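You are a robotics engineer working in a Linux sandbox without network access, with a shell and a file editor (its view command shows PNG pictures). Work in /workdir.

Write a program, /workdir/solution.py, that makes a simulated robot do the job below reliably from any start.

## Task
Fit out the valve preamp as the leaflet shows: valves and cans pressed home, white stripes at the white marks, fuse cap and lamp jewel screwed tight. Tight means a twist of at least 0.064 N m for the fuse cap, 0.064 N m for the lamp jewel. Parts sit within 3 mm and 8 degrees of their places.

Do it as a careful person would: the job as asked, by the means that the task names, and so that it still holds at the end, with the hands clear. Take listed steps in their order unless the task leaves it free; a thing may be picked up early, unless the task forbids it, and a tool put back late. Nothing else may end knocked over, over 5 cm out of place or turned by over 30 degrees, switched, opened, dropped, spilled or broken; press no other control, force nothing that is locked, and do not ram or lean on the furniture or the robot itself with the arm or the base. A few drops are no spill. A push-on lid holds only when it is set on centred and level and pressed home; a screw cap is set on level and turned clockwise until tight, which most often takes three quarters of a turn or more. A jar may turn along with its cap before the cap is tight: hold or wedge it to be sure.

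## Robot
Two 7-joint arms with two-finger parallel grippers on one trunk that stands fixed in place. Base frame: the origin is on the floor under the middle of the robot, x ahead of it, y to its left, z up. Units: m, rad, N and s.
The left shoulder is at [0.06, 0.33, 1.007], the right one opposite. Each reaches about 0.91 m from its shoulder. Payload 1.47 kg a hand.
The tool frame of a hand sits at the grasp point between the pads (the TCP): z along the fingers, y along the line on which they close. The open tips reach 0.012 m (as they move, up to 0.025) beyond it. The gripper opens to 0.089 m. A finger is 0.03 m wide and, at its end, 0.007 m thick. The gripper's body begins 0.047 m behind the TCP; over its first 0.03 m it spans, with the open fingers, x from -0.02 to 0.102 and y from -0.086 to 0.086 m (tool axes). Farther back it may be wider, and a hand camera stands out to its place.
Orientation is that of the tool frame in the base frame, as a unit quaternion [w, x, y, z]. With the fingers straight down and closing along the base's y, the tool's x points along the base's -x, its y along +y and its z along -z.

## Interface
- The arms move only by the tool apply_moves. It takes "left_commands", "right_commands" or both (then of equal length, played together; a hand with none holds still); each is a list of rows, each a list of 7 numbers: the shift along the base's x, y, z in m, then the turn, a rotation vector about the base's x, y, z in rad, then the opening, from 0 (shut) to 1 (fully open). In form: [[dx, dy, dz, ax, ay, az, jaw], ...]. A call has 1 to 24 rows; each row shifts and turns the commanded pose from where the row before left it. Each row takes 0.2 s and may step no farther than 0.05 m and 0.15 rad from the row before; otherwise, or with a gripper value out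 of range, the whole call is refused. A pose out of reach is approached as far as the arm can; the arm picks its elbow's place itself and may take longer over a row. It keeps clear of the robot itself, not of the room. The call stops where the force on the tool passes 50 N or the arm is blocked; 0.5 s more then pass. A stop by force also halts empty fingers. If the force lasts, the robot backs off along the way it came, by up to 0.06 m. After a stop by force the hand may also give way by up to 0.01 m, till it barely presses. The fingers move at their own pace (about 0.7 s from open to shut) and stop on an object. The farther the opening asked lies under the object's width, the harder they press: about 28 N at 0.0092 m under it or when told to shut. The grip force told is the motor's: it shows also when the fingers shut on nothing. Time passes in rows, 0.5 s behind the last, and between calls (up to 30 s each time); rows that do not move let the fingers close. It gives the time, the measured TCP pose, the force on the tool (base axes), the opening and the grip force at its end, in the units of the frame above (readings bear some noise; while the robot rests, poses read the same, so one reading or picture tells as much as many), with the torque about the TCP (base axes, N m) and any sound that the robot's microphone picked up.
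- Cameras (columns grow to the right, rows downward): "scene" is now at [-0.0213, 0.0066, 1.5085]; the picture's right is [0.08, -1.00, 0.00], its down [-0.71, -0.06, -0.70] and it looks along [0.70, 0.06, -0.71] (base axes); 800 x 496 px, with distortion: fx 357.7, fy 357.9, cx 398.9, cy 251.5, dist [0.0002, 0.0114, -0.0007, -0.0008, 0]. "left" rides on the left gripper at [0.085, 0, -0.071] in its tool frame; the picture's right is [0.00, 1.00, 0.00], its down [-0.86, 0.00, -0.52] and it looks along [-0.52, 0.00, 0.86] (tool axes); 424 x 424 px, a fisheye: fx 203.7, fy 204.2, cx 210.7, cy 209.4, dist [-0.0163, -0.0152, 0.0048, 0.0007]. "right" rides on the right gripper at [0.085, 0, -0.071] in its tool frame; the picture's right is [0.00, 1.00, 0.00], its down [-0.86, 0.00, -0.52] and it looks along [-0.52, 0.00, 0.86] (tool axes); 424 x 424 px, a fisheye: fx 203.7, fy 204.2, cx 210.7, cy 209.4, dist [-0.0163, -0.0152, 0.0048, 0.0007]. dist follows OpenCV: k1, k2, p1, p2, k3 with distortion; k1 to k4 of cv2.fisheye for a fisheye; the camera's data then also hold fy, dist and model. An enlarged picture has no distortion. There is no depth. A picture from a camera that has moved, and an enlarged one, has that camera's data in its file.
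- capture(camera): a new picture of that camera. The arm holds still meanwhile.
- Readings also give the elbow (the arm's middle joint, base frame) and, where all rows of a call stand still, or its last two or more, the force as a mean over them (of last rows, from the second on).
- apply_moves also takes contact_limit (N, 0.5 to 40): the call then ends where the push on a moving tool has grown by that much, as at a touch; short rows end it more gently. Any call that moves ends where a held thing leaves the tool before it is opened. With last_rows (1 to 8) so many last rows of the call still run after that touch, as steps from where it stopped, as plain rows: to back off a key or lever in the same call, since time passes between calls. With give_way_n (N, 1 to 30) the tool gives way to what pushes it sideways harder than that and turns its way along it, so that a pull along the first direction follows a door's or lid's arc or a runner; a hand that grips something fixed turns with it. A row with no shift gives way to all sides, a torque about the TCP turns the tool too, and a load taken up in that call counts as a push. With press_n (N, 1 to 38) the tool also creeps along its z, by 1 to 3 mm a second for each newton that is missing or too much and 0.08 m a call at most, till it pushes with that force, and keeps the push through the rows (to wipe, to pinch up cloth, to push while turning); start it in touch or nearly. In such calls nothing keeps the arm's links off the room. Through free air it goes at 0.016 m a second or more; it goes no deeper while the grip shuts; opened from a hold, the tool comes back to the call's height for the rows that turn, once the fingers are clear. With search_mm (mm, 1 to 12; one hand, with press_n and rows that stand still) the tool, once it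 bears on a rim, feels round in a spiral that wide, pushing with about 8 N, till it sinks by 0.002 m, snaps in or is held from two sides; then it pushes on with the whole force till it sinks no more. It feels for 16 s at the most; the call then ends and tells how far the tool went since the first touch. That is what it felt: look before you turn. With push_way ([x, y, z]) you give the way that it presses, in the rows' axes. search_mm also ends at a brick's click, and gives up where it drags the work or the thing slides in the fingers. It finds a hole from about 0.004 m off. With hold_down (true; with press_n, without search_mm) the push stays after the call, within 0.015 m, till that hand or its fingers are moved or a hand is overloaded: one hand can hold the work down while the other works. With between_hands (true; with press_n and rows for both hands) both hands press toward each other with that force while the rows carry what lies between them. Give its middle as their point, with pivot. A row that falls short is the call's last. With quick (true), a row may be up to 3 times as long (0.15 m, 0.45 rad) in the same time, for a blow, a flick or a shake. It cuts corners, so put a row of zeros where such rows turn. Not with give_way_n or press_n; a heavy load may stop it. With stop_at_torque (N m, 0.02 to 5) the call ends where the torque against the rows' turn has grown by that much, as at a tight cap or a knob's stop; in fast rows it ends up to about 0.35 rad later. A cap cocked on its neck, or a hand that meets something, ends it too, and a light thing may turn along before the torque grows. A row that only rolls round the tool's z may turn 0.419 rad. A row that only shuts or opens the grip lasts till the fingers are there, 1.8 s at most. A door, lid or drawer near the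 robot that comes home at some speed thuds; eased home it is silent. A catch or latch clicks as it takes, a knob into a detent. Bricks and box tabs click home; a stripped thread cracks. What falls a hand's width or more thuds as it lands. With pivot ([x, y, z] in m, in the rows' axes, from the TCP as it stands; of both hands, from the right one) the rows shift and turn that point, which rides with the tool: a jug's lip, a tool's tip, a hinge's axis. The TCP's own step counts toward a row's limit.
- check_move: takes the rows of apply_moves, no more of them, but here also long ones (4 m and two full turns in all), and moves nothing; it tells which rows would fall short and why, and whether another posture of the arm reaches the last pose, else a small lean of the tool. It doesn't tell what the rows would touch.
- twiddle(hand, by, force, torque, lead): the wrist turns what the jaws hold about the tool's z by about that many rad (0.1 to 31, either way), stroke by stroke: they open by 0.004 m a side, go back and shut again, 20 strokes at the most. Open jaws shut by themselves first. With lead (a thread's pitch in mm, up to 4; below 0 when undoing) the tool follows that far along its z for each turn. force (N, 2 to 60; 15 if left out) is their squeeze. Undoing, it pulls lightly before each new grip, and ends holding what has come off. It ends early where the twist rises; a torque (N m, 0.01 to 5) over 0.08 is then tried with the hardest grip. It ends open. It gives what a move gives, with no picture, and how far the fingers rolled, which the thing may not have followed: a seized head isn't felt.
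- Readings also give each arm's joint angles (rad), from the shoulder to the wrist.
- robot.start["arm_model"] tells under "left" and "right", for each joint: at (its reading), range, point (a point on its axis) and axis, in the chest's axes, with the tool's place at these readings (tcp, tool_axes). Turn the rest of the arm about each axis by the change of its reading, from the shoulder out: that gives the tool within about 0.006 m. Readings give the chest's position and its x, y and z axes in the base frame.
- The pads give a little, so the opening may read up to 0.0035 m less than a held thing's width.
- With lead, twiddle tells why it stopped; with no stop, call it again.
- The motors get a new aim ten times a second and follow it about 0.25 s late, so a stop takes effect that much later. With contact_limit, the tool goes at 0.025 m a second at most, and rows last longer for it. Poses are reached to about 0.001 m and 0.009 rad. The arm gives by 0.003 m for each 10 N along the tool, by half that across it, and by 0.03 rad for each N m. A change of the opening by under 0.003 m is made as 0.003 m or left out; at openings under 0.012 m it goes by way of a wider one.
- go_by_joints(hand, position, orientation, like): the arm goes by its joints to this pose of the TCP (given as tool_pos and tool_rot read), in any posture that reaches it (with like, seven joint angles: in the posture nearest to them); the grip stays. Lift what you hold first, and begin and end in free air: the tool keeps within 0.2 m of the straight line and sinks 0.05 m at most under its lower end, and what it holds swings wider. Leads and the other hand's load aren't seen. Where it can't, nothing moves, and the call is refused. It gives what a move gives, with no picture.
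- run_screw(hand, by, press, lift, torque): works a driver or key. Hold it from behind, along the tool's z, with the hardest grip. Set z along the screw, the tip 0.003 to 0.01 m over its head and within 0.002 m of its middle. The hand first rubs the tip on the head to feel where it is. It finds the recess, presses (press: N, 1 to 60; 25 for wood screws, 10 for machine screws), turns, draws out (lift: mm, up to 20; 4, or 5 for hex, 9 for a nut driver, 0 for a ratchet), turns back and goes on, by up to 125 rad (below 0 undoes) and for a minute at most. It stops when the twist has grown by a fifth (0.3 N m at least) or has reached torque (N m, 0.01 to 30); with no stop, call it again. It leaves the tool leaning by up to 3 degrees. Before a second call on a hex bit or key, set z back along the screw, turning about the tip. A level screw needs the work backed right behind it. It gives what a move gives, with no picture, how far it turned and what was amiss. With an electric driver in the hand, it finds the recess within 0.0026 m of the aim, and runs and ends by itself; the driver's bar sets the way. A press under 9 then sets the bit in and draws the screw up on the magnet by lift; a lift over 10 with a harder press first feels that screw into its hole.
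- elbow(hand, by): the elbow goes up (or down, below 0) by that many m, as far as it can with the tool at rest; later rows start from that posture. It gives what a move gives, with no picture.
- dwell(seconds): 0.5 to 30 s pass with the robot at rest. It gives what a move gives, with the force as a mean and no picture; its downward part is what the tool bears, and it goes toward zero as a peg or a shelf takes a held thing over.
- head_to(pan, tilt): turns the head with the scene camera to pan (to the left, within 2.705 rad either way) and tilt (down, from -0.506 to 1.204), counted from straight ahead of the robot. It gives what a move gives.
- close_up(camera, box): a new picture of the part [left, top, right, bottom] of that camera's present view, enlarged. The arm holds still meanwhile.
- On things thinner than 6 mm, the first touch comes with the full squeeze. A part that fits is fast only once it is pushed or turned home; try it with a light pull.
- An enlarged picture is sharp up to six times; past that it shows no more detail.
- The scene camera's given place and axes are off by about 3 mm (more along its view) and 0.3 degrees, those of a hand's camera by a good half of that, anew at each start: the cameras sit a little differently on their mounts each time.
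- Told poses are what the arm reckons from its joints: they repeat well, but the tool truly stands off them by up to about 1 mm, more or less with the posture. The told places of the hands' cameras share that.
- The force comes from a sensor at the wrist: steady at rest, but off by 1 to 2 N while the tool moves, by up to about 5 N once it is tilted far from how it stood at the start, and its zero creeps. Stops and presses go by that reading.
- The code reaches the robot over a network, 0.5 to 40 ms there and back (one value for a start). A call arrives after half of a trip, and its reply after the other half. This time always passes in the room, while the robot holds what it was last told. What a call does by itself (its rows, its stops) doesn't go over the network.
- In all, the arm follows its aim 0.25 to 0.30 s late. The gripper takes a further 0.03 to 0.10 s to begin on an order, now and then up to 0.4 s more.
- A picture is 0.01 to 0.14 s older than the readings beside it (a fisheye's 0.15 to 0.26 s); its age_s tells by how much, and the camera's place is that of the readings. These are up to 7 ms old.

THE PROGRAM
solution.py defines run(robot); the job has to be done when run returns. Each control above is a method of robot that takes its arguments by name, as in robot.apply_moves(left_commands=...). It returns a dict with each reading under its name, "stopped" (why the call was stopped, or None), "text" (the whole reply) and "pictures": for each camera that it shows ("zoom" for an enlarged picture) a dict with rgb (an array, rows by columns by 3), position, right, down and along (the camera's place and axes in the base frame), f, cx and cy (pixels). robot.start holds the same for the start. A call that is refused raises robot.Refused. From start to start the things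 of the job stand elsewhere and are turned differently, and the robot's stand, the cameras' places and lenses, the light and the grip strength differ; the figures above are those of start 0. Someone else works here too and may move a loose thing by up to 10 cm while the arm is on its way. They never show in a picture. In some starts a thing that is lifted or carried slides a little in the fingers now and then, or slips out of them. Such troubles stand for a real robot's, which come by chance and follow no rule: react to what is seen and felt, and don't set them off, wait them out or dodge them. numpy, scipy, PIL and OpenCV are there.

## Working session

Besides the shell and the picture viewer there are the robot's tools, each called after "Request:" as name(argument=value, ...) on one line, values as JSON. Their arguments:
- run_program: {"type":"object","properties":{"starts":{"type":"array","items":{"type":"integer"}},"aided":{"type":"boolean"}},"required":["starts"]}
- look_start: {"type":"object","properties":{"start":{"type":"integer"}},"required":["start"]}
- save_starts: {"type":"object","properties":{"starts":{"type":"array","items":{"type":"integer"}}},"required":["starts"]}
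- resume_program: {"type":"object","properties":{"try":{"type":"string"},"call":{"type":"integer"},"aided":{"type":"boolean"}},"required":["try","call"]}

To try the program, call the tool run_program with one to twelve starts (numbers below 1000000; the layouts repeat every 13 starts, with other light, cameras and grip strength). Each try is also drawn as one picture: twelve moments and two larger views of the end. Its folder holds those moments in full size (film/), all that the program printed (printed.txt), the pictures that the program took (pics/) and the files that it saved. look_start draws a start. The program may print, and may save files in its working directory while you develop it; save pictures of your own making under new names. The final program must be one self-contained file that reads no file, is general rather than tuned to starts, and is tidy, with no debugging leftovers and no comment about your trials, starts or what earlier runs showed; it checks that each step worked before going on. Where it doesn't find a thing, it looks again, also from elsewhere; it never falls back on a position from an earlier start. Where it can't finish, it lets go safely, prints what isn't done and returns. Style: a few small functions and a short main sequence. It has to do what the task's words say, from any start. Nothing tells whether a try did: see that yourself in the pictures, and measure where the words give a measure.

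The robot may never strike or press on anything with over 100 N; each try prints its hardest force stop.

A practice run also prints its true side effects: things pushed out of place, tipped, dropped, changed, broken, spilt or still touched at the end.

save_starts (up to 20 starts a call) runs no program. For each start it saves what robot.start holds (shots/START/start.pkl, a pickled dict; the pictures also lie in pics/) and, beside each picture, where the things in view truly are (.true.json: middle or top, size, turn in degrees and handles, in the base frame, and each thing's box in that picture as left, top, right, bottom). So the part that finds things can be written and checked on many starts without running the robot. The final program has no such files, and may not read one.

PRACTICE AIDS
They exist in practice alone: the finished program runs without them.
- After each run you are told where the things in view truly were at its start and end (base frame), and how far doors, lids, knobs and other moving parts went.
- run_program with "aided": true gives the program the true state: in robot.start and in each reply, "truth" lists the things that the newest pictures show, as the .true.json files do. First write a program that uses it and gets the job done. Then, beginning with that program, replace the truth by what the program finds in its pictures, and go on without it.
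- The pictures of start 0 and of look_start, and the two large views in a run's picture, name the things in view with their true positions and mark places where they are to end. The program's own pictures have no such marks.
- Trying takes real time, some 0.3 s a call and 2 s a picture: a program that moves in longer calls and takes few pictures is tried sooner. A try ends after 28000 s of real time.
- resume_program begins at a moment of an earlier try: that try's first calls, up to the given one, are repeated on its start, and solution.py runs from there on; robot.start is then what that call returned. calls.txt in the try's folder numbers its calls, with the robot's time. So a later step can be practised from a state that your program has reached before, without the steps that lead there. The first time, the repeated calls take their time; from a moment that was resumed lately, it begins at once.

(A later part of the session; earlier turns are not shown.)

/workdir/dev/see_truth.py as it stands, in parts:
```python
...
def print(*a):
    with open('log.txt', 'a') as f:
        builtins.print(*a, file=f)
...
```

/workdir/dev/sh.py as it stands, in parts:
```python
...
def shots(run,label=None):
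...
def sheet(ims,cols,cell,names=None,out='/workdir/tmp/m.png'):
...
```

```bash
cd /workdir; ls; ls src dev runs; wc -l src/* dev/*.py; cat src/a_base.py
```

```text
dev
pics
runs
shots
solution.py
src
start0
tmp
dev:
e1.py
e2.py
e3.py
e4.py
e5.py
e6.py
e7.py
e8.py
e9.py
g1.py
last.sh
lay.py
lib0.py
mk.sh
mont.py
p.sh
plan_test.py
see_truth.py
sh.py
st1.py
tl.py
travel_test.py

runs:
002_start1
003_start1
004_start1
005_start1
006_start1
007_start1
008_start1
009_start1
010_start1
011_start1
012_start1
013_start1
014_start1
015_start1
016_start1
017_start0
018_start0
019_start2
019_start3
019_start4
019_start5
020_start4

src:
a_base.py
c_plan.py
d_job.py
  235 src/a_base.py
  117 src/c_plan.py
  210 src/d_job.py
   16 dev/e1.py
   24 dev/e2.py
   19 dev/e3.py
   13 dev/e4.py
   26 dev/e5.py
   20 dev/e6.py
   18 dev/e7.py
    9 dev/e8.py
   11 dev/e9.py
   15 dev/g1.py
    8 dev/lay.py
  110 dev/lib0.py
   13 dev/mont.py
   30 dev/plan_test.py
  126 dev/see_truth.py
   21 dev/sh.py
    1 dev/st1.py
   23 dev/tl.py
   34 dev/travel_test.py
 1099 total
"""Fits out the valve preamp: valves, shield cans, fuse, lamp jewel and fuse cap."""
from dataclasses import dataclass

import cv2
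import numpy as np
from scipy import ndimage
from scipy.optimize import least_squares, minimize
from scipy.spatial.transform import Rotation

UP = np.array([0.0, 0.0, 1.0])
TABLE, HOLDER_TOP, DECK = 0.740, 0.760, 0.796
WALL_Y = 0.50
FULL_OPENING = 0.0889
PAD_MIDDLE, PAD_CORNER = (0.0, 0.0, 0.003), (-0.013, 0.0, 0.023)


class Trouble(Exception):
    """A step did not work."""


@dataclass(eq=False)
class Part:
    """An upright round part. Its foot is the lowest point on its axis."""
    name: str
    kind: str
    width: float        # between the pads
    height: float
    pad: tuple          # the point of the tool that takes the part's axis ...
    hold: float         # ... this far over the foot
    seat: tuple         # its place on the preamp
    rim: float          # height of the foot where it meets its seat
    home: float         # and where it is home
    slot: tuple = None  # its hole in the holder, with the height of the foot there
    foot: np.ndarray = None
    fitted: bool = False


def kit():
    """The parts in the leaflet's order."""
    v1, v2, v3 = (-0.120, -0.034), (-0.063, -0.034), (-0.006, -0.034)
    lamp, fuse = (0.055, -0.034), (0.115, -0.034)

    def small(name, seat, x, y):
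        return Part(name, 'small', 0.021, 0.058, PAD_MIDDLE, 0.039, seat, 0.805, 0.798, (x, y, 0.753))

    def can(name, seat):
        return Part(name, 'can', 0.030, 0.064, PAD_MIDDLE, 0.047, seat, 0.856, 0.796)

    return [
        Part('rectifier', 'octal', 0.031, 0.086, PAD_MIDDLE, 0.058, (-0.021, 0.042), 0.811, 0.797,
             (0.036, 0.062, 0.746)),
        Part('output valve', 'octal', 0.044, 0.106, PAD_MIDDLE, 0.067, (-0.099, 0.042), 0.811, 0.797,
             (-0.036, 0.062, 0.746)),
        small('valve V3', v3, 0.036, -0.004), small('valve V2', v2, -0.036, -0.064),
        small('valve V1', v1, -0.036, -0.004),
        can('red can', v1), can('yellow can', v2), can('blue can', v3),
        Part('fuse', 'fuse', 0.0064, 0.032, PAD_CORNER, 0.020, fuse, 0.816, 0.796, (0.036, -0.064, 0.745)),
        Part('lamp jewel', 'screw', 0.021, 0.025, PAD_CORNER, 0.0065, lamp, 0.817, 0.799),
        Part('fuse cap', 'screw', 0.022, 0.027, PAD_CORNER, 0.0065, fuse, 0.828, 0.806),
    ]


def heading(angle):
    return np.array([np.cos(angle), np.sin(angle), 0.0])


def wrap(angle):
    return (angle + np.pi) % (2 * np.pi) - np.pi


def placed(pose, points):
    """Points given in the frame of a thing standing at pose (x, y, yaw), in the base frame."""
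    return Rotation.from_rotvec(pose[2] * UP).apply(points) + [pose[0], pose[1], 0.0]


def tool_frame(azimuth, tilt):
    """Fingers down, leaning by tilt toward azimuth, with the camera on top."""
    return Rotation.from_euler('ZYX', [azimuth, -tilt, np.pi])


def tcp_at(part, foot, rot):
    return foot + part.hold * UP - rot.apply(part.pad)


# ---------------------------------------------------------------- the arms

class Hand:
    """One arm with its gripper and camera."""

    def __init__(self, robot, side):
        self.robot, self.side, self.reply = robot, side, robot.start
        self.sign = 1 if side == 'left' else -1
        self.model = {k: np.array(v) for k, v in robot.start['arm_model'][side].items()}
        self.chest = np.array(robot.start['chest position'])
        self.shoulder = self.chest + self.model['point'][0]
        self.jaw = 1.0
        self.parked = self.steady = False

    pos = property(lambda self: np.array(self.reply[self.side + '_tool_pos']))
    rot = property(lambda self: Rotation.from_quat(np.roll(self.reply[self.side + '_tool_rot'], -1)))
    force = property(lambda self: np.array(self.reply[self.side + '_ft_force']))
    twist = property(lambda self: self.reply[self.side + '_moment'][2])
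    width = property(lambda self: self.reply[self.side + '_width'])

    def rows(self, by=(0, 0, 0), turn=(0, 0, 0), step=0.025, swing=0.14):
        count = int(max(np.linalg.norm(by) / step, np.linalg.norm(turn) / swing)) + 1
        return [[*(np.r_[by, turn] / count).tolist(), self.jaw]] * count

    def jaw_row(self, opening):
        self.jaw = float(np.clip(opening / FULL_OPENING, 0, 1))
        return self.rows()

    def play(self, rows, **options):
        """Plays rows; tells why they were stopped, if they were."""
        self.parked = self.steady = False
        for i in range(0, len(rows), 24):
            self.reply = self.robot.apply_moves(**{self.side + '_commands': rows[i:i + 24]}, **options)
            if self.reply['stopped']:
                print('   STOP', self.reply['clock'], self.reply['stopped'], self.pos, self.force, self.width)
                return self.reply['stopped']
        return None

    def shift(self, by, turn=(0, 0, 0), **options):
        return self.play(self.rows(by, turn), **options)

    def move(self, pos, **options):
        return self.shift(pos - self.pos, **options)

    def grip(self, opening):
        self.play(self.jaw_row(opening))

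    def rest(self):
        if not self.steady:
            self.reply, self.steady = self.robot.dwell(seconds=0.5), True

    def links(self, joints):
        """The TCP, the tool's axes and the joints' places at these joint angles."""
        m = self.model
        turn, origin, places = np.eye(3), self.chest, []
        turns = Rotation.from_rotvec(m['axis'] * (joints - m['at'])[:, None]).as_matrix()
        for point, own in zip(m['point'], turns):
            places.append(turn @ point + origin)
            origin, turn = origin + turn @ (point - own @ point), turn @ own
        return turn @ m['tcp'] + origin, turn @ m['tool_axes'].T, np.array(places)

    def posture(self, pos, rot, near=None):
        """Joint angles for a pose: those nearest to near, or else with a straight wrist and the elbow up."""
        def error(joints):
            tcp, axes, places = self.links(joints)
            liking = joints * [0, 0, 0.05, 0, 0.3, 0, 0.02] if near is None else 0.2 * (joints - near)
            outward = np.maximum(0, self.sign * places[3:5, 1] - 0.35) * (20 if self.side == 'left' else 1)
            return np.r_[100 * (tcp - pos), 20 * (axes - rot.as_matrix()).ravel(), liking, outward]

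        low, high = self.model['range'].T
        first = [-self.sign * self.bearing(pos), 0.5, 0, 1.7, 0, 0.5, 0] if near is None else near
        return least_squares(error, np.clip(first, low + 0.11, high - 0.11), bounds=(low + 0.1, high - 0.1)).x

    def bearing(self, pos):
        return np.arctan2(pos[1] - self.shoulder[1], pos[0] - self.shoulder[0])

    def spare_reach(self, pos, rot):
        along = rot.apply(UP)
        arm = pos - 0.247 * along - self.shoulder
        return 0.649 - np.hypot(np.linalg.norm(np.cross(arm, along)) - 0.076, arm @ along)

    def stages(self, a, b, depth=0):
        """Splits the way between two (place, turn, joints) till the joints keep the tool near the straight line."""
        between = (a[2] + b[2]) / 2
        stray = self.links(between)[0] - (self.links(a[2])[0] + self.links(b[2])[0]) / 2
        leeway = 0.006 + max(0, min(a[0][2], b[0][2]) - 0.97) / 2
        if stray[2] > -leeway and np.linalg.norm(stray) < 4 * leeway:
            return [b]
        if depth == 4:
            return [(*b[:2], None)]
        pos, rot = (a[0] + b[0]) / 2, Rotation.concatenate([a[1], b[1]]).mean()
        middle = (pos, rot, self.posture(pos, rot, between))
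        return self.stages(a, middle, depth + 1) + self.stages(middle, b, depth + 1)

    def travel(self, pos, rot):
        """Goes straight to a pose, by the joints so that the elbow stays off the wall."""
        joints = np.array(self.reply[self.side + '_joint angles'])
        for at, way, like in self.stages((self.pos, self.rot, joints), (pos, rot, self.posture(pos, rot))):
            if like is None or not self.swing(at, way, like):
                print('   CARTESIAN', at, like)
                self.shift(at - self.pos, (way * self.rot.inv()).as_rotvec())
            if self.reply['stopped']:
                raise Trouble(self.reply['stopped'])

    def swing(self, pos, rot, like):
        self.parked = self.steady = False
        try:
            self.reply = self.robot.go_by_joints(hand=self.side, position=pos.tolist(), like=like.tolist(),
                                                 orientation=np.roll(rot.as_quat(), 1).tolist())
        except self.robot.Refused:
            return False
        if np.abs(like - self.reply[self.side + '_joint angles']).max() > 0.15:
            print('   UNLIKE', like, self.reply[self.side + '_joint angles'])
        return True

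    def park(self):
        """Goes where the arm hides nothing on the table and is in nobody's way."""
        if not self.parked:
            if self.pos[2] < 0.98:
                self.shift([-0.04, 0, 0.99 - self.pos[2]])
            self.travel(np.array([0.36, 0.30 * self.sign, 1.13]), tool_frame(0, 0))
            self.parked = True


# ---------------------------------------------------------------- pictures

def project(picture, points):
    """Where points of the room lie in a picture, as columns and rows."""
    rays = np.asarray(points) - picture['position']
    x, y, z = (rays @ np.asarray(picture[axis]) for axis in ('right', 'down', 'along'))
    if picture.get('model') == 'fisheye':
        side = np.hypot(x, y) + 1e-9
        z = side / np.arctan2(side, z)
    return np.stack([picture['cx'] + picture['f'] * x / z, picture['cy'] + picture['f'] * y / z], axis=-1)


def photo(hand, point, size):
    """An enlarged picture from the hand's camera, about size wide at point."""
    first, start = hand.robot.start['pictures'][hand.side], hand.robot.start
    hand.rest()
    turn = hand.rot * Rotation.from_quat(np.roll(start[hand.side + '_tool_rot'], -1)).inv()
    camera = dict(first, **{axis: turn.apply(first[axis]) for axis in ('right', 'down', 'along')})
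    camera['position'] = hand.pos + turn.apply(np.subtract(first['position'], start[hand.side + '_tool_pos']))
    half = min(first['f'] * np.arctan2(size / 2, np.linalg.norm(point - camera['position'])), 150)
    column, row = np.clip(project(camera, point), half, len(first['rgb']) - half)
    return close_up(hand.robot, hand.side, column - half, row - half, column + half, row + half)


def close_up(robot, camera, *box):
    reply = robot.close_up(camera=camera, box=[int(round(edge)) for edge in box])
    return reply['pictures']['zoom']
```

```bash
cd /workdir; cat src/c_plan.py; cat src/d_job.py; cat dev/see_truth.py; cat dev/mk.sh dev/sh.py dev/p.sh
```

```text
# ---------------------------------------------------------------- room to work

PLAY = 0.012  # by how much the open pads are wider than the part
CELL = 0.002
GRID_ORIGIN = np.array([0.36, -0.50])
GRID_SHAPE = (380, 530)
LEVELS = np.arange(TABLE, 0.93, 0.003)


def cells(points):
    index = np.rint((np.asarray(points)[..., :2] - GRID_ORIGIN) / CELL).astype(int)
    return np.clip(index, 0, np.array(GRID_SHAPE) - 1)


def block(tops, pose, left, right, front, back, top):
    corners = placed(pose, [[left, front, 0], [right, front, 0], [right, back, 0], [left, back, 0]])
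    inside = cv2.fillConvexPoly(np.zeros(GRID_SHAPE, np.uint8), cells(corners)[:, ::-1].astype(np.int32), 1)
    np.maximum(tops, inside * top, out=tops)


def post(tops, centre, radius, top):
    inside = cv2.circle(np.zeros(GRID_SHAPE, np.uint8), tuple(map(int, cells(centre)[::-1])),
                        int(round(radius / CELL)), 1, -1)
    np.maximum(tops, inside * top, out=tops)


def skyline(bench, without):
    """The height of what stands on each cell of the table."""
    tops = bench.others.copy()
    tops[:, cells([0, WALL_Y])[1]:] = 2.0
    block(tops, bench.holder, -0.060, 0.060, -0.088, 0.088, HOLDER_TOP - 0.004)
    block(tops, bench.amp, -0.150, 0.150, -0.074, 0.086, DECK - 0.004)
    block(tops, bench.amp, 0.040, 0.135, -0.090, -0.074, 0.785)
    block(tops, bench.amp, 0.048, 0.137, 0.003, 0.077, 0.858)
    block(tops, bench.amp, -0.250, 0.250, 0.130, 0.250, 1.02)
    for part in bench.parts:
        if part is not without and part.foot is not None and not (part.fitted and part.seat == without.seat):
            post(tops, part.foot, part.width / 2, part.foot[2] + part.height + 0.004)
    return tops


def gripper_points(opening):
    """Points on the outside of the fingers, their links, the gripper's body and the camera."""
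    half, knuckle = opening / 2, 0.05 + 0.4 * opening

    def slab(depth, *outline):
        line = np.vstack([np.linspace(a, b, 7) for a, b in zip(outline, outline[1:])])
        return [(x, side * y, z) for x in np.linspace(-depth, depth, 5) for y, z in line for side in (-1, 1)]

    camera = [(x, y, z) for x in (0.04, 0.07, 0.102) for y in (-0.02, 0, 0.02) for z in (-0.05, -0.09)]
    return np.array(slab(0.015, (half, 0.025), (half + 0.007, 0.025), (half + 0.013, -0.015))
                    + slab(0.009, (half + 0.018, -0.015), (knuckle, -0.037), (knuckle, -0.06))
                    + slab(0.020, (0, -0.047), (0.05, -0.047))
                    + slab(0.040, (0, -0.085), (0.05, -0.085), (0.05, -0.2)) + camera)


class Room:
    """Tells how far the gripper stays from everything but one part."""

    def __init__(self, bench, part):
        self.part, self.tops = part, skyline(bench, part)
        self.gaps = np.array([cv2.distanceTransform((self.tops < z).astype(np.uint8), cv2.DIST_L2, 5)
                              for z in LEVELS]) * CELL
        self.points = gripper_points(part.width + PLAY)

    def margins(self, hand, foot, rot):
        """The clearance and the spare reach with the hand on the part at foot."""
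        tcp = tcp_at(self.part, foot, rot)
        points = rot.apply(self.points) + tcp
        level = np.clip(np.searchsorted(LEVELS, points[:, 2]) - 1, 0, len(LEVELS) - 1)
        wrist = tcp - 0.247 * rot.apply(UP)
        gap = min(self.gaps[(level, *cells(points).T)].min(), WALL_Y - 0.12 - wrist[1])
        lift = max(self.part.rim + 0.01 - foot[2], 0.03)
        return gap, min(hand.spare_reach(tcp + z * UP, rot) for z in (0, lift))

    def risks(self, hand, foot, tilt):
        """Azimuths, and for each a risk that is 1 where the gripper touches or the arm is at full stretch."""
        azimuths = hand.bearing(foot) + np.radians(np.arange(-100, 101, 5))
        gap, reach = np.array([self.margins(hand, foot, tool_frame(a, tilt)) for a in azimuths]).T
        return azimuths, np.exp(-gap / 0.0025) + np.exp(-reach / 0.008)

    def best(self, hand, foot, tilt):
        """The cost and the azimuth of the best way to come at foot."""
        azimuths, risks = self.risks(hand, foot, tilt)
        costs = np.where(risks < 1, risks, np.inf) + 0.08 * (azimuths - hand.bearing(foot)) ** 2
        return costs.min(), azimuths[costs.argmin()]

    def sweep(self, hand, foot, tilt):
        """The ends of the widest safe range of azimuths at foot."""
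        azimuths, risks = self.risks(hand, foot, tilt)
        runs, _ = ndimage.label(risks <= max(0.25, 1.5 * risks.min()))
        widest = azimuths[runs == 1 + np.argmax(np.bincount(runs.ravel())[1:])]
        return widest[0], widest[-1]

    def over(self, a, b):
        """A height that clears everything near the line from a to b."""
        lane = cv2.line(np.zeros(GRID_SHAPE, np.uint8), *(tuple(map(int, cells(p)[::-1])) for p in (a, b)),
                        1, int(0.14 / CELL))
        tops = self.tops[lane > 0]
        return max(tops[tops < 1].max(), DECK) + 0.015


def choose_grip(room, hands, start, goal):
    """The hand, the tilt and the two azimuths that leave the most room at both ends."""
    part, options = room.part, []
    usual = 'left' if part.kind in ('octal', 'small') else 'right'
    for hand in hands:
        for tilt in np.radians(range(20, 66, 5) if part.pad == PAD_MIDDLE else range(20, 46, 5)):
            (first, pick), (second, place) = room.best(hand, start, tilt), room.best(hand, goal, tilt)
            cost = first + second + 0.4 * (tilt - np.radians(30)) ** 2 + 0.3 * (hand.side != usual)
            options.append((cost, hand, tilt, pick, place))
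    cost, *grip = min(options, key=lambda option: option[0])
    if np.isinf(cost):
        raise Trouble('there is no room to take it')
    return grip


# ---------------------------------------------------------------- handling

def carry(hand, room, pos, rot, hanging=0.03):
    """Up, across and down, with the lowest point that hangs under the TCP clear of everything."""
    level = room.over(hand.pos, pos) + hanging
    if hand.pos[2] < level - 0.002 and hand.shift((level - hand.pos[2]) * UP):
        raise Trouble(hand.reply['stopped'])
    hand.travel(np.r_[pos[:2], max(level, pos[2])], rot)


def hover(hand, room, azimuth, tilt, back=0.04):
    """Goes to where the camera looks down on the part, just ahead of the fingers."""
    part, rot = room.part, tool_frame(azimuth, tilt)
    pos = tcp_at(part, part.foot, rot) - back * heading(azimuth)
    carry(hand, room, np.r_[pos[:2], part.foot[2] + part.height + 0.045], rot)


def take(hand, part, rot):
    """Comes down on the part and shuts the fingers on it."""
    pos = tcp_at(part, part.foot, rot)
    above = np.r_[pos[:2], part.foot[2] + part.height + 0.035]
    hand.play(hand.rows(above - hand.pos, (rot * hand.rot.inv()).as_rotvec()))
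    if hand.move(pos, contact_limit=6):
        raise Trouble('the fingers met something on their way down')
    hand.play(hand.rows(pos - hand.pos) + hand.jaw_row(0))
    note(hand, 'take')
    if not holds(hand, part):
        raise Trouble('the fingers did not get it')


def holds(hand, part):
    return abs(hand.width + 0.0008 - part.width) < min(0.004, part.width / 3)


def let_go(hand, part):
    """Opens and draws back till the fingers are over the part."""
    rise = part.height - part.hold + 0.03
    hand.play(hand.jaw_row(part.width + PLAY) + hand.rows(hand.rot.apply([0, 0, -0.02]) + rise * UP))


def turn_in_place(hand, room, angle):
    """Turns an octal valve where it stands, lifting it a little for each stroke."""
    part = room.part
    tilt = next((t for t in np.radians([0, 15]) if room.best(hand, part.foot, t)[0] < 0.5), np.radians(30))
    low, high = room.sweep(hand, part.foot, tilt)
    strokes = int(abs(angle) / max(high - low, 0.1)) + 1
    stroke = angle / strokes * UP
    rot = tool_frame((low + high - stroke[2]) / 2, tilt)
    carry(hand, room, tcp_at(part, part.foot, rot) + 0.09 * UP, rot)
    take(hand, part, rot)
    for count in range(strokes):
        rows = hand.jaw_row(part.width + PLAY) + hand.rows(turn=-stroke) + hand.jaw_row(0) if count else []
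        if hand.play(rows + hand.rows(0.002 * UP) + hand.rows(turn=stroke) + hand.rows(-0.002 * UP)):
            raise Trouble(hand.reply['stopped'])
    let_go(hand, part)


def face_mark(bench, hand, room, pick, place):
    """Turns an octal valve so that carrying it brings its stripe to the mark. Gives the turn of that carry."""
    for _ in range(4):
        hover(hand, room, np.clip(pick, 0, 0.6), np.radians(55), back=0.11)
        bench.spot(hand, room.part)
        needed = wrap(bench.amp[2] - np.pi / 2 - bench.stripe(hand, room.part))
        print('   needed', np.degrees([needed, place - pick]))
        if abs(wrap(needed - (place - pick))) < np.radians(5):
            return needed
        turn_in_place(hand, room, wrap(needed - (place - pick)))
    raise Trouble('its stripe does not come round')


def note(hand, tag):
    r = hand.reply
    print('  ', tag, r['clock'], 'p', hand.pos, 'F', hand.force, 'M', r[hand.side + '_moment'], 'w', hand.width,
          [x for x in r['text'].split('\n') if not x.startswith(('left', 'right', 'clock', 'chest', 'head', 'stops so'))] or '')


def press(hand, free, limit, floor):
    """Pushes straight down, giving way sideways. Tells whether something snapped in."""
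    lead = np.zeros(2)
    for _ in range(40):
        force = hand.force - free
        if 'snap' in hand.reply['text'] or force[2] > limit or hand.pos[2] < floor:
            break
        aside = np.clip(0.00025 * force[:2], -0.0015, 0.0015)
        lead += 0.35 * aside * (force[2] > 3)
        hand.shift(np.r_[aside + lead, -0.002 if force[2] < 4 else -0.003])
        print('     %.1f' % (1000 * (hand.pos[2] - floor)), np.round(hand.force - free, 1), hand.reply['stopped'] or '')
    return 'snap' in hand.reply['text']


def relax(hand, free):
    for _ in range(6):
        force = hand.force - free
        if np.linalg.norm(force) < 2.5:
            break
        hand.shift(np.clip(force * [0.00025, 0.00025, 0.0009], -0.016, 0.016))
        print('     r', np.round(hand.force - free, 1))


def plug(hand, part, free, home):
    if part.kind == 'can':
        hand.shift((home + 0.005 - hand.pos[2]) * UP, contact_limit=4)
    snapped = press(hand, free, 36, home - 0.004)
    relax(hand, free)
    if not snapped:
        raise Trouble('it did not snap in')


def drop_in(hand, part, free, home):
    press(hand, free, 4, home + 0.005)
    note(hand, 'fuse')
    relax(hand, free)


def screw(hand, room, free, axis):
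    part = room.part
    hand.shift((axis[2] + 0.006 - hand.pos[2]) * UP, contact_limit=3)
    press(hand, free, 3, axis[2] - 0.004)
    relax(hand, free)
    note(hand, 'set')
    tilt = np.arccos(-hand.rot.apply(UP)[2])
    low, high = room.sweep(hand, placed(room.amp, [*part.seat, part.home]), tilt)
    total, stops = 0, 0
    while total < 22 and stops < 2:
        azimuth = hand.rot.as_euler('ZYX')[0]
        stopped = hand.play(hand.rows(-0.002 * UP) + hand.rows(turn=(low - azimuth) * UP, swing=0.09),
                            pivot=hand.rot.apply(part.pad).tolist(), stop_at_torque=0.12)
        total += azimuth - hand.rot.as_euler('ZYX')[0]
        stops += bool(stopped)
        note(hand, 'turned %.0f' % np.degrees(total))
        rows = ([] if stopped else hand.rows(0.002 * UP)) + hand.jaw_row(part.width + PLAY)
        rows += hand.rows(turn=(high - hand.rot.as_euler('ZYX')[0]) * UP) + hand.jaw_row(0)
        hand.play(rows, pivot=hand.rot.apply(part.pad).tolist())
    if part.name == 'fuse cap':
        for _ in range(8):
            hand.play(hand.rows(turn=-0.06 * UP) + hand.rows() * 3, pivot=hand.rot.apply(part.pad).tolist())
            note(hand, 'over')
    if stops < 2:
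        raise Trouble('it does not get tight')


def fit(bench, part):
    room = Room(bench, part)
    room.amp = bench.amp
    hand, tilt, pick, place = choose_grip(room, bench.hands, part.foot, placed(bench.amp, [*part.seat, part.home]))
    print(part.name, hand.side, np.degrees([tilt, pick, place]).round(), hand.reply['clock'])
    for other in bench.hands:
        if other is not hand:
            other.park()
    hand.grip(part.width + PLAY)
    if part.kind == 'octal':
        place = pick + face_mark(bench, hand, room, pick, place)
    hover(hand, room, pick, tilt)
    bench.spot(hand, part)
    take(hand, part, tool_frame(pick, tilt))
    hanging = hand.pos[2] - part.foot[2]
    if hand.play(hand.rows(0.02 * UP, step=0.011)):
        raise Trouble(hand.reply['stopped'])
    rot = tool_frame(place, tilt)
    over = tcp_at(part, placed(bench.amp, [*part.seat, part.rim + 0.012]), rot)
    carry(hand, room, over - 0.045 * heading(place), rot, hanging)
    note(hand, 'carried')
    seat = bench.seat(hand, part)
    pos = seat + hand.pos - bench.held(hand, part)
    if hand.play(hand.rows((pos - hand.pos) * [1, 1, 0]) + hand.rows((pos[2] + 0.005 - hand.pos[2]) * UP)):
        raise Trouble(hand.reply['stopped'])
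    hand.play(hand.rows(pos + 0.002 * UP - hand.pos) + hand.rows() * 2)
    note(hand, 'over')
    free, home = hand.force, pos - (part.rim - part.home) * UP
    if part.kind == 'fuse':
        drop_in(hand, part, free, home[2])
    elif part.kind == 'screw':
        screw(hand, room, free, home)
    else:
        plug(hand, part, free, home[2])
    let_go(hand, part)
    part.foot, part.fitted = placed(bench.amp, [*part.seat, part.home]), True
    bench.confirm(hand, part)


def run(robot):
    np.set_printoptions(precision=4, suppress=True, linewidth=200)
    bench = Bench(robot)
    for hand in bench.hands:
        joint = hand.reply[hand.side + '_joint angles'][6]
        hand.play(hand.rows(turn=-np.sign(joint) * hand.sign * np.pi * UP, swing=0.4))
    bench.survey()
    for part in bench.parts:
        for attempt in range(1 if part.kind == 'screw' and 0 else 2):
            try:
                fit(bench, part)
                break
            except Trouble as trouble:
                print('TROUBLE', part.name, trouble)
                for hand in bench.hands:
                    if not hand.parked:
                        hand.rest()
                        note(hand, 'trouble')
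                        keep('trouble', close_up(robot, hand.side, 60, 60, 364, 364), part=part.name)
                        hand.grip(hand.width + PLAY)
                        hand.shift(0.06 * UP)
                bench.survey()
                print('   now', [(t['centre'], t['tilt']) for t in true(true_name(part))])
                if any(t['tilt'] > 20 for t in true(true_name(part))):
                    break
    for hand in bench.hands:
        hand.park()
    print('END', hand.reply['clock'])


import pickle, builtins
def print(*a):
    with open('log.txt', 'a') as f:
        builtins.print(*a, file=f)
SHOTS = []
LAST = {}
NAMES = {'octal': None, 'small': 'small valve', 'can': 'shield can'}


def close_up(robot, camera, *box):
    reply = robot.close_up(camera=camera, box=[int(round(edge)) for edge in box])
    LAST['truth'] = reply.get('truth')
    LAST['reply'] = {'truth': reply.get('truth')}
    for hand in LAST.get('hands', []):
        if hand.side == camera:
            LAST['reply'].update(side=camera, pos=hand.pos, rot=hand.rot.as_quat(), width=hand.width)
    return reply['pictures']['zoom']


def keep(label, picture, **more):
    small = dict(picture, rgb=cv2.imencode('.png', picture['rgb'])[1])
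    SHOTS.append(dict(label=label, picture=small, reply=LAST['reply'], **more))
    with open('shots.pkl', 'ab') as f:
        pickle.dump(SHOTS.pop(), f)


def true(name):
    return [t for t in LAST['truth'] if t['name'] == name]


def true_name(part):
    return 'rectifier valve' if part.name == 'rectifier' else NAMES.get(part.kind) or part.name


def pose_of(t):
    return np.array([*t['centre'][:2], np.radians(t['yaw'])])


def foot_of(t):
    return np.array([*t['centre'][:2], t['foot_top_z'][0]])


def true_part(part, near):
    found = true(true_name(part))
    return min(found, key=lambda t: np.linalg.norm(foot_of(t)[:2] - near[:2])) if found else None


class Bench:
    def __init__(self, robot):
        self.robot, self.parts = robot, kit()
        self.hands = [Hand(robot, 'left'), Hand(robot, 'right')]
        self.amp = self.holder = None
        LAST['hands'] = self.hands
        self.others = np.zeros(GRID_SHAPE)
        for x, top in ((0.57, .82), (0.643, .82), (0.727, .845)):
            block(self.others, [x, -0.282, 0], -0.018, 0.018, -0.018, 0.018, top + 0.004)

    def survey(self):
        for hand in self.hands:
            hand.park()
        first = self.robot.start['pictures']['scene']
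        corners = project(first, [[x, y, z] for x in (0.47, 0.95) for y in (-0.36, 0.48) for z in (TABLE, 0.86)])
        picture = close_up(self.robot, 'scene', *corners.min(0), *corners.max(0))
        keep('survey', picture)
        if self.amp is None:
            corners = project(first, [[x, y, z] for x in (1.0,) for y in (-0.2, 0.3) for z in (TABLE, 1.02)])
            truth = LAST['truth']
            keep('leaflet', close_up(self.robot, 'scene', *corners.min(0), *corners.max(0)))
            LAST['truth'] = truth
        self.amp = pose_of(true('valve preamp')[0])
        if true('valve holder'):
            self.holder = pose_of(true('valve holder')[0])
        elif self.holder is None:
            o = true('output valve')[0]; a = np.radians(o['yaw'] - 55)
            self.holder = np.r_[(o['centre'] - placed([0, 0, a], [-0.036, 0.062, 0]))[:2], a]
        for part in self.parts:
            if part.fitted:
                continue
            if part.slot:
                t = true_part(part, placed(self.holder, part.slot))
                part.foot = foot_of(t) if t else placed(self.holder, part.slot)
            elif part.kind == 'can':
                def score(t):
                    u = project(picture, t['centre']).astype(int)
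                    r, g, b = picture['rgb'][u[1] - 2:u[1] + 3, u[0] - 2:u[0] + 3].mean((0, 1))
                    return {'red can': r - 2 * g, 'yellow can': g - b, 'blue can': b - r}[part.name]
                part.foot = foot_of(max(true('shield can'), key=score))
            else:
                t = true_part(part, np.zeros(3))
                part.foot = foot_of(t) if t else part.foot

    def spot(self, hand, part):
        if part.slot:
            keep('holder', photo(hand, np.r_[self.holder[:2], HOLDER_TOP], 0.26), part=part.name)
            self.holder = pose_of(true('valve holder')[0]) if true('valve holder') else self.holder
        keep('part', photo(hand, part.foot + UP * part.height / 2, 0.11), part=part.name)
        t = true_part(part, part.foot)
        if t is None or np.linalg.norm(foot_of(t) - part.foot) > 0.02 or t['tilt'] > 10:
            raise Trouble(f'it is not where it was {t}')
        part.foot = foot_of(t)

    def stripe(self, hand, part):
        keep('stripe', photo(hand, part.foot + 0.025 * UP, 0.08), part=part.name)
        return pose_of(true_part(part, part.foot))[2] - np.pi / 2

    def seat(self, hand, part):
        keep('amp', photo(hand, np.r_[self.amp[:2], DECK], 0.36), part=part.name)
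        self.amp = pose_of(true('valve preamp')[0]) if true('valve preamp') else self.amp
        seat = placed(self.amp, [*part.seat, part.rim])
        keep('seat', photo(hand, placed(self.amp, [*part.seat, 0.81]), 0.07), part=part.name)
        return seat

    def held(self, hand, part):
        guess = hand.pos - tcp_at(part, np.zeros(3), hand.rot)
        keep('held', photo(hand, guess + UP * part.height * 0.8, 0.07), part=part.name)
        t = true_part(part, guess)
        print('   held', part.name, t and (np.round(1000 * (foot_of(t) - guess), 1), t['tilt'], round(np.degrees(wrap(pose_of(t)[2] - self.amp[2])))))
        return foot_of(t) if t else guess

    def confirm(self, hand, part):
        home = placed(self.amp, [*part.seat, part.home])
        keep('done', photo(hand, home + UP * part.height / 2, 0.12), part=part.name)
        t = true_part(part, home)
        print('   done', part.name, t and (np.round(1000 * (foot_of(t) - home), 1), t['tilt'], round(np.degrees(wrap(pose_of(t)[2] - self.amp[2])))))
#!/bin/bash
cd /workdir; cat src/a_base.py dev/see_truth.py src/c_plan.py src/d_job.py > solution.py; python3 -c "import solution"; date
import pickle,cv2,numpy as np
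def shots(run,label=None):
    out=[]
    with open(f'/workdir/runs/{run}/shots.pkl','rb') as f:
        while True:
            try: s=pickle.load(f)
            except EOFError: break
            out+= s if isinstance(s,list) else [s]
    for i,s in enumerate(out): s['n']=i; s['run']=run; s['truth']=s['reply'].get('truth') or []
    out=[s for s in out if label is None or s['label'] in label]
    for s in out: s['picture']['rgb']=cv2.imdecode(s['picture']['rgb'],1)
    return out
def sheet(ims,cols,cell,names=None,out='/workdir/tmp/m.png'):
    o=[]
    for k,im in enumerate(ims):
        s=cell/max(im.shape[:2]); im=cv2.resize(np.ascontiguousarray(im[...,::-1]),None,fx=s,fy=s,interpolation=cv2.INTER_AREA if s<1 else cv2.INTER_CUBIC)
        if names: cv2.putText(im,names[k],(3,13),0,0.42,(0,255,255),1)
        o.append(im)
    H=max(i.shape[0] for i in o); o=[cv2.copyMakeBorder(i,0,H-i.shape[0],0,cell-i.shape[1],0) for i in o]
    while len(o)%cols: o.append(np.zeros_like(o[0]))
    cv2.imwrite(out,np.vstack([np.hstack(o[i:i+cols]) for i in range(0,len(o),cols)]))
#!/bin/bash
d=${2:-$(/workdir/dev/last.sh)}; sed "s/; the commanded pose is now the measured one//; s/ (right hand)//; s/ (left hand)//; s/the torque grew by the amount asked/TORQUE/" $d/printed.txt | cut -c1-${1:-200}
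```

```bash
cd /workdir; cat > tmp/v1.py <<'E'
import sys; sys.path.insert(0,'dev')
from sh import *
S=shots('019_start3')
print([(s['n'],s['label'],s.get('part'),s['picture']['rgb'].shape[:2]) for s in S])
s=S[0]; cv2.imwrite('tmp/m.png',s['picture']['rgb'][...,::-1]); print({k:v for k,v in s['picture'].items() if k!='rgb'}); 
for t in s['truth']: print(t)
E
python3 tmp/v1.py
```

```text
[(0, 'survey', None, (499, 800)), (1, 'leaflet', None, (499, 800)), (2, 'holder', 'rectifier', (424, 424)), (3, 'part', 'rectifier', (424, 424)), (4, 'stripe', 'rectifier', (424, 424)), (5, 'holder', 'rectifier', (424, 424)), (6, 'part', 'rectifier', (424, 424)), (7, 'stripe', 'rectifier', (424, 424)), (8, 'holder', 'rectifier', (424, 424)), (9, 'part', 'rectifier', (424, 424)), (10, 'amp', 'rectifier', (424, 424)), (11, 'seat', 'rectifier', (424, 424)), (12, 'held', 'rectifier', (424, 424)), (13, 'done', 'rectifier', (424, 424)), (14, 'holder', 'output valve', (424, 424)), (15, 'part', 'output valve', (424, 424)), (16, 'stripe', 'output valve', (424, 424)), (17, 'holder', 'output valve', (424, 424)), (18, 'part', 'output valve', (424, 424)), (19, 'stripe', 'output valve', (424, 424)), (20, 'holder', 'output valve', (424, 424)), (21, 'part', 'output valve', (424, 424)), (22, 'amp', 'output valve', (424, 424)), (23, 'seat', 'output valve', (424, 424)), (24, 'held', 'output valve', (424, 424)), (25, 'done', 'output valve', (424, 424)), (26, 'holder', 'valve V3', (424, 424)), (27, 'part', 'valve V3', (424, 424)), (28, 'amp', 'valve V3', (424, 424)), (29, 'seat', 'valve V3', (424, 424)), (30, 'held', 'valve V3', (424, 424)), (31, 'done', 'valve V3', (424, 424)), (32, 'holder', 'valve V2', (424, 424)), (33, 'part', 'valve V2', (424, 424)), (34, 'trouble', 'valve V2', (424, 424)), (35, 'survey',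 None, (499, 800)), (36, 'holder', 'valve V1', (424, 424)), (37, 'part', 'valve V1', (424, 424)), (38, 'amp', 'valve V1', (424, 424)), (39, 'seat', 'valve V1', (424, 424)), (40, 'held', 'valve V1', (424, 424)), (41, 'done', 'valve V1', (424, 424)), (42, 'part', 'red can', (424, 424)), (43, 'amp', 'red can', (424, 424)), (44, 'seat', 'red can', (424, 424)), (45, 'held', 'red can', (424, 424)), (46, 'done', 'red can', (424, 424)), (47, 'part', 'yellow can', (424, 424)), (48, 'amp', 'yellow can', (424, 424)), (49, 'seat', 'yellow can', (424, 424)), (50, 'held', 'yellow can', (424, 424)), (51, 'done', 'yellow can', (424, 424)), (52, 'part', 'blue can', (424, 424)), (53, 'amp', 'blue can', (424, 424)), (54, 'seat', 'blue can', (424, 424)), (55, 'held', 'blue can', (424, 424)), (56, 'done', 'blue can', (424, 424)), (57, 'holder', 'fuse', (424, 424)), (58, 'part', 'fuse', (424, 424)), (59, 'amp', 'fuse', (424, 424)), (60, 'seat', 'fuse', (424, 424)), (61, 'held', 'fuse', (424, 424)), (62, 'done', 'fuse', (424, 424)), (63, 'part', 'lamp jewel', (424, 424)), (64, 'amp', 'lamp jewel', (424, 424)), (65, 'seat', 'lamp jewel', (424, 424)), (66, 'held', 'lamp jewel', (424, 424)), (67, 'done', 'lamp jewel', (424, 424)), (68, 'part', 'fuse cap', (424, 424)), (69, 'amp', 'fuse cap', (424, 424)), (70, 'seat', 'fuse cap', (424, 424)), (71, 'held', 'fuse cap', (424, 424)), (72, 'done', 'fuse cap', (424, 424))]
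{'position': array([-0.0211,  0.0022,  1.5083]), 'right': array([ 0.0271, -0.9996,  0.    ]), 'down': array([-0.7134, -0.0194, -0.7005]), 'along': array([ 0.7003,  0.019 , -0.7136]), 'f': 770.7, 'cx': 438.8, 'cy': 247.2, 'age_s': 0.029}
{'name': 'valve preamp', 'centre': [0.782, -0.044, 0.797], 'size': [0.3, 0.172, 0.114], 'yaw': -91.0, 'tilt': 0, 'foot_top_z': [0.74, 0.854]}
{'name': 'fuse', 'centre': [0.656, 0.181, 0.761], 'size': [0.006, 0.006, 0.032], 'yaw': -55.0, 'tilt': 0, 'foot_top_z': [0.745, 0.777]}
{'name': 'output valve', 'centre': [0.717, 0.312, 0.799], 'size': [0.044, 0.044, 0.106], 'yaw': 0.0, 'tilt': 0, 'foot_top_z': [0.746, 0.852]}
{'name': 'rectifier valve', 'centre': [0.758, 0.254, 0.789], 'size': [0.032, 0.032, 0.086], 'yaw': -105.0, 'tilt': 0, 'foot_top_z': [0.746, 0.832]}
{'name': 'small valve', 'centre': [0.705, 0.215, 0.782], 'size': [0.021, 0.021, 0.058], 'yaw': -55.0, 'tilt': 0, 'foot_top_z': [0.753, 0.811]}
{'name': 'small valve', 'centre': [0.663, 0.274, 0.782], 'size': [0.021, 0.021, 0.058], 'yaw': -55.0, 'tilt': 0, 'foot_top_z': [0.753, 0.811]}
{'name': 'small valve', 'centre': [0.614, 0.239, 0.782], 'size': [0.021, 0.021, 0.058], 'yaw': -55.0, 'tilt': 0, 'foot_top_z': [0.753, 0.811]}
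{'name': 'shield can', 'centre': [0.661, -0.159, 0.772], 'size': [0.03, 0.03, 0.064], 'yaw': -92.0, 'tilt': 0, 'foot_top_z': [0.74, 0.804]}
{'name': 'shield can', 'centre': [0.631, -0.226, 0.772], 'size': [0.03, 0.03, 0.064], 'yaw': -109.0, 'tilt': 0, 'foot_top_z': [0.74, 0.804]}
{'name': 'shield can', 'centre': [0.626, 0.007, 0.772], 'size': [0.03, 0.03, 0.064], 'yaw': -89.0, 'tilt': 0, 'foot_top_z': [0.74, 0.804]}
{'name': 'fuse cap', 'centre': [0.661, -0.078, 0.753], 'size': [0.022, 0.022, 0.027], 'yaw': -56.0, 'tilt': 0, 'foot_top_z': [0.74, 0.767]}
{'name': 'lamp jewel', 'centre': [0.583, -0.162, 0.752], 'size': [0.021, 0.02, 0.025], 'yaw': -85.0, 'tilt': 0, 'foot_top_z': [0.74, 0.765]}
{'name': 'door lever', 'centre': [0.339, 0.522, 1.021], 'handles': [[0.308, 0.444, 1.022]], 'moves': 'turns', 'axis': [0.0, -1.0, 0.0], 'pivot': [0.378, 0.502, 1.02], 'now': -0.0, 'shut_open': [0.0, 40.0]}
{'name': 'door', 'centre': [0.05, 0.522, 0.999], 'handles': [[0.322, 0.442, 0.978]], 'moves': 'turns', 'axis': [0.0, 0.0, -1.0], 'pivot': [-0.342, 0.498, 1.0], 'now': 0.0, 'shut_open': [0.0, 100.0]}
{'name': 'tall block', 'centre': [0.57, -0.282, 0.78], 'size': [0.034, 0.034, 0.08], 'yaw': -94.0, 'tilt': 0, 'foot_top_z': [0.74, 0.82]}
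{'name': 'short block', 'centre': [0.563, -0.356, 0.755], 'size': [0.034, 0.034, 0.03], 'yaw': -86.0, 'tilt': 0, 'foot_top_z': [0.74, 0.77]}
```

View /workdir/tmp/m.png

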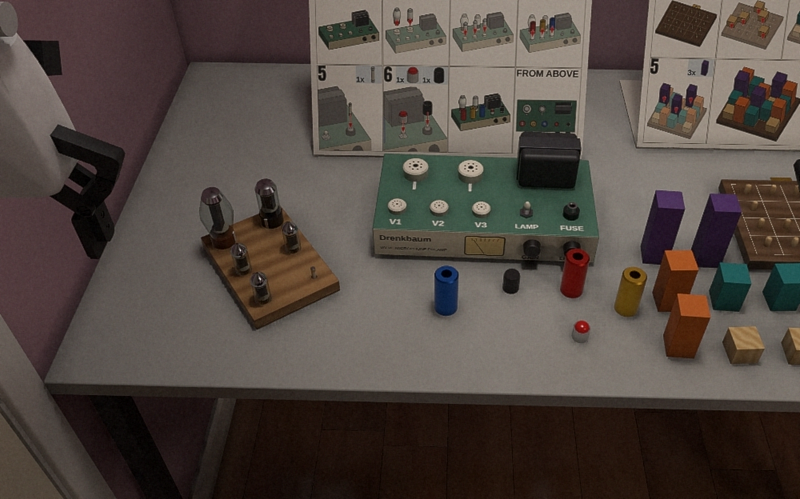

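```bash
cd /workdir; cat > tmp/v1.py <<'E'
import sys; sys.path.insert(0,'dev')
from sh import *
ims=[];n=[]
for r in ['018_start0','019_start2','019_start3','019_start4','019_start5']:
    for s in shots(r,['leaflet']):
        im=s['picture']['rgb']; ims.append(np.clip(im*(200/np.percentile(im,90)),0,255).astype(np.uint8)); n.append(r)
sheet(ims[1:],2,800,n[1:])
E
python3 tmp/v1.py
```

```text
(no output)
```

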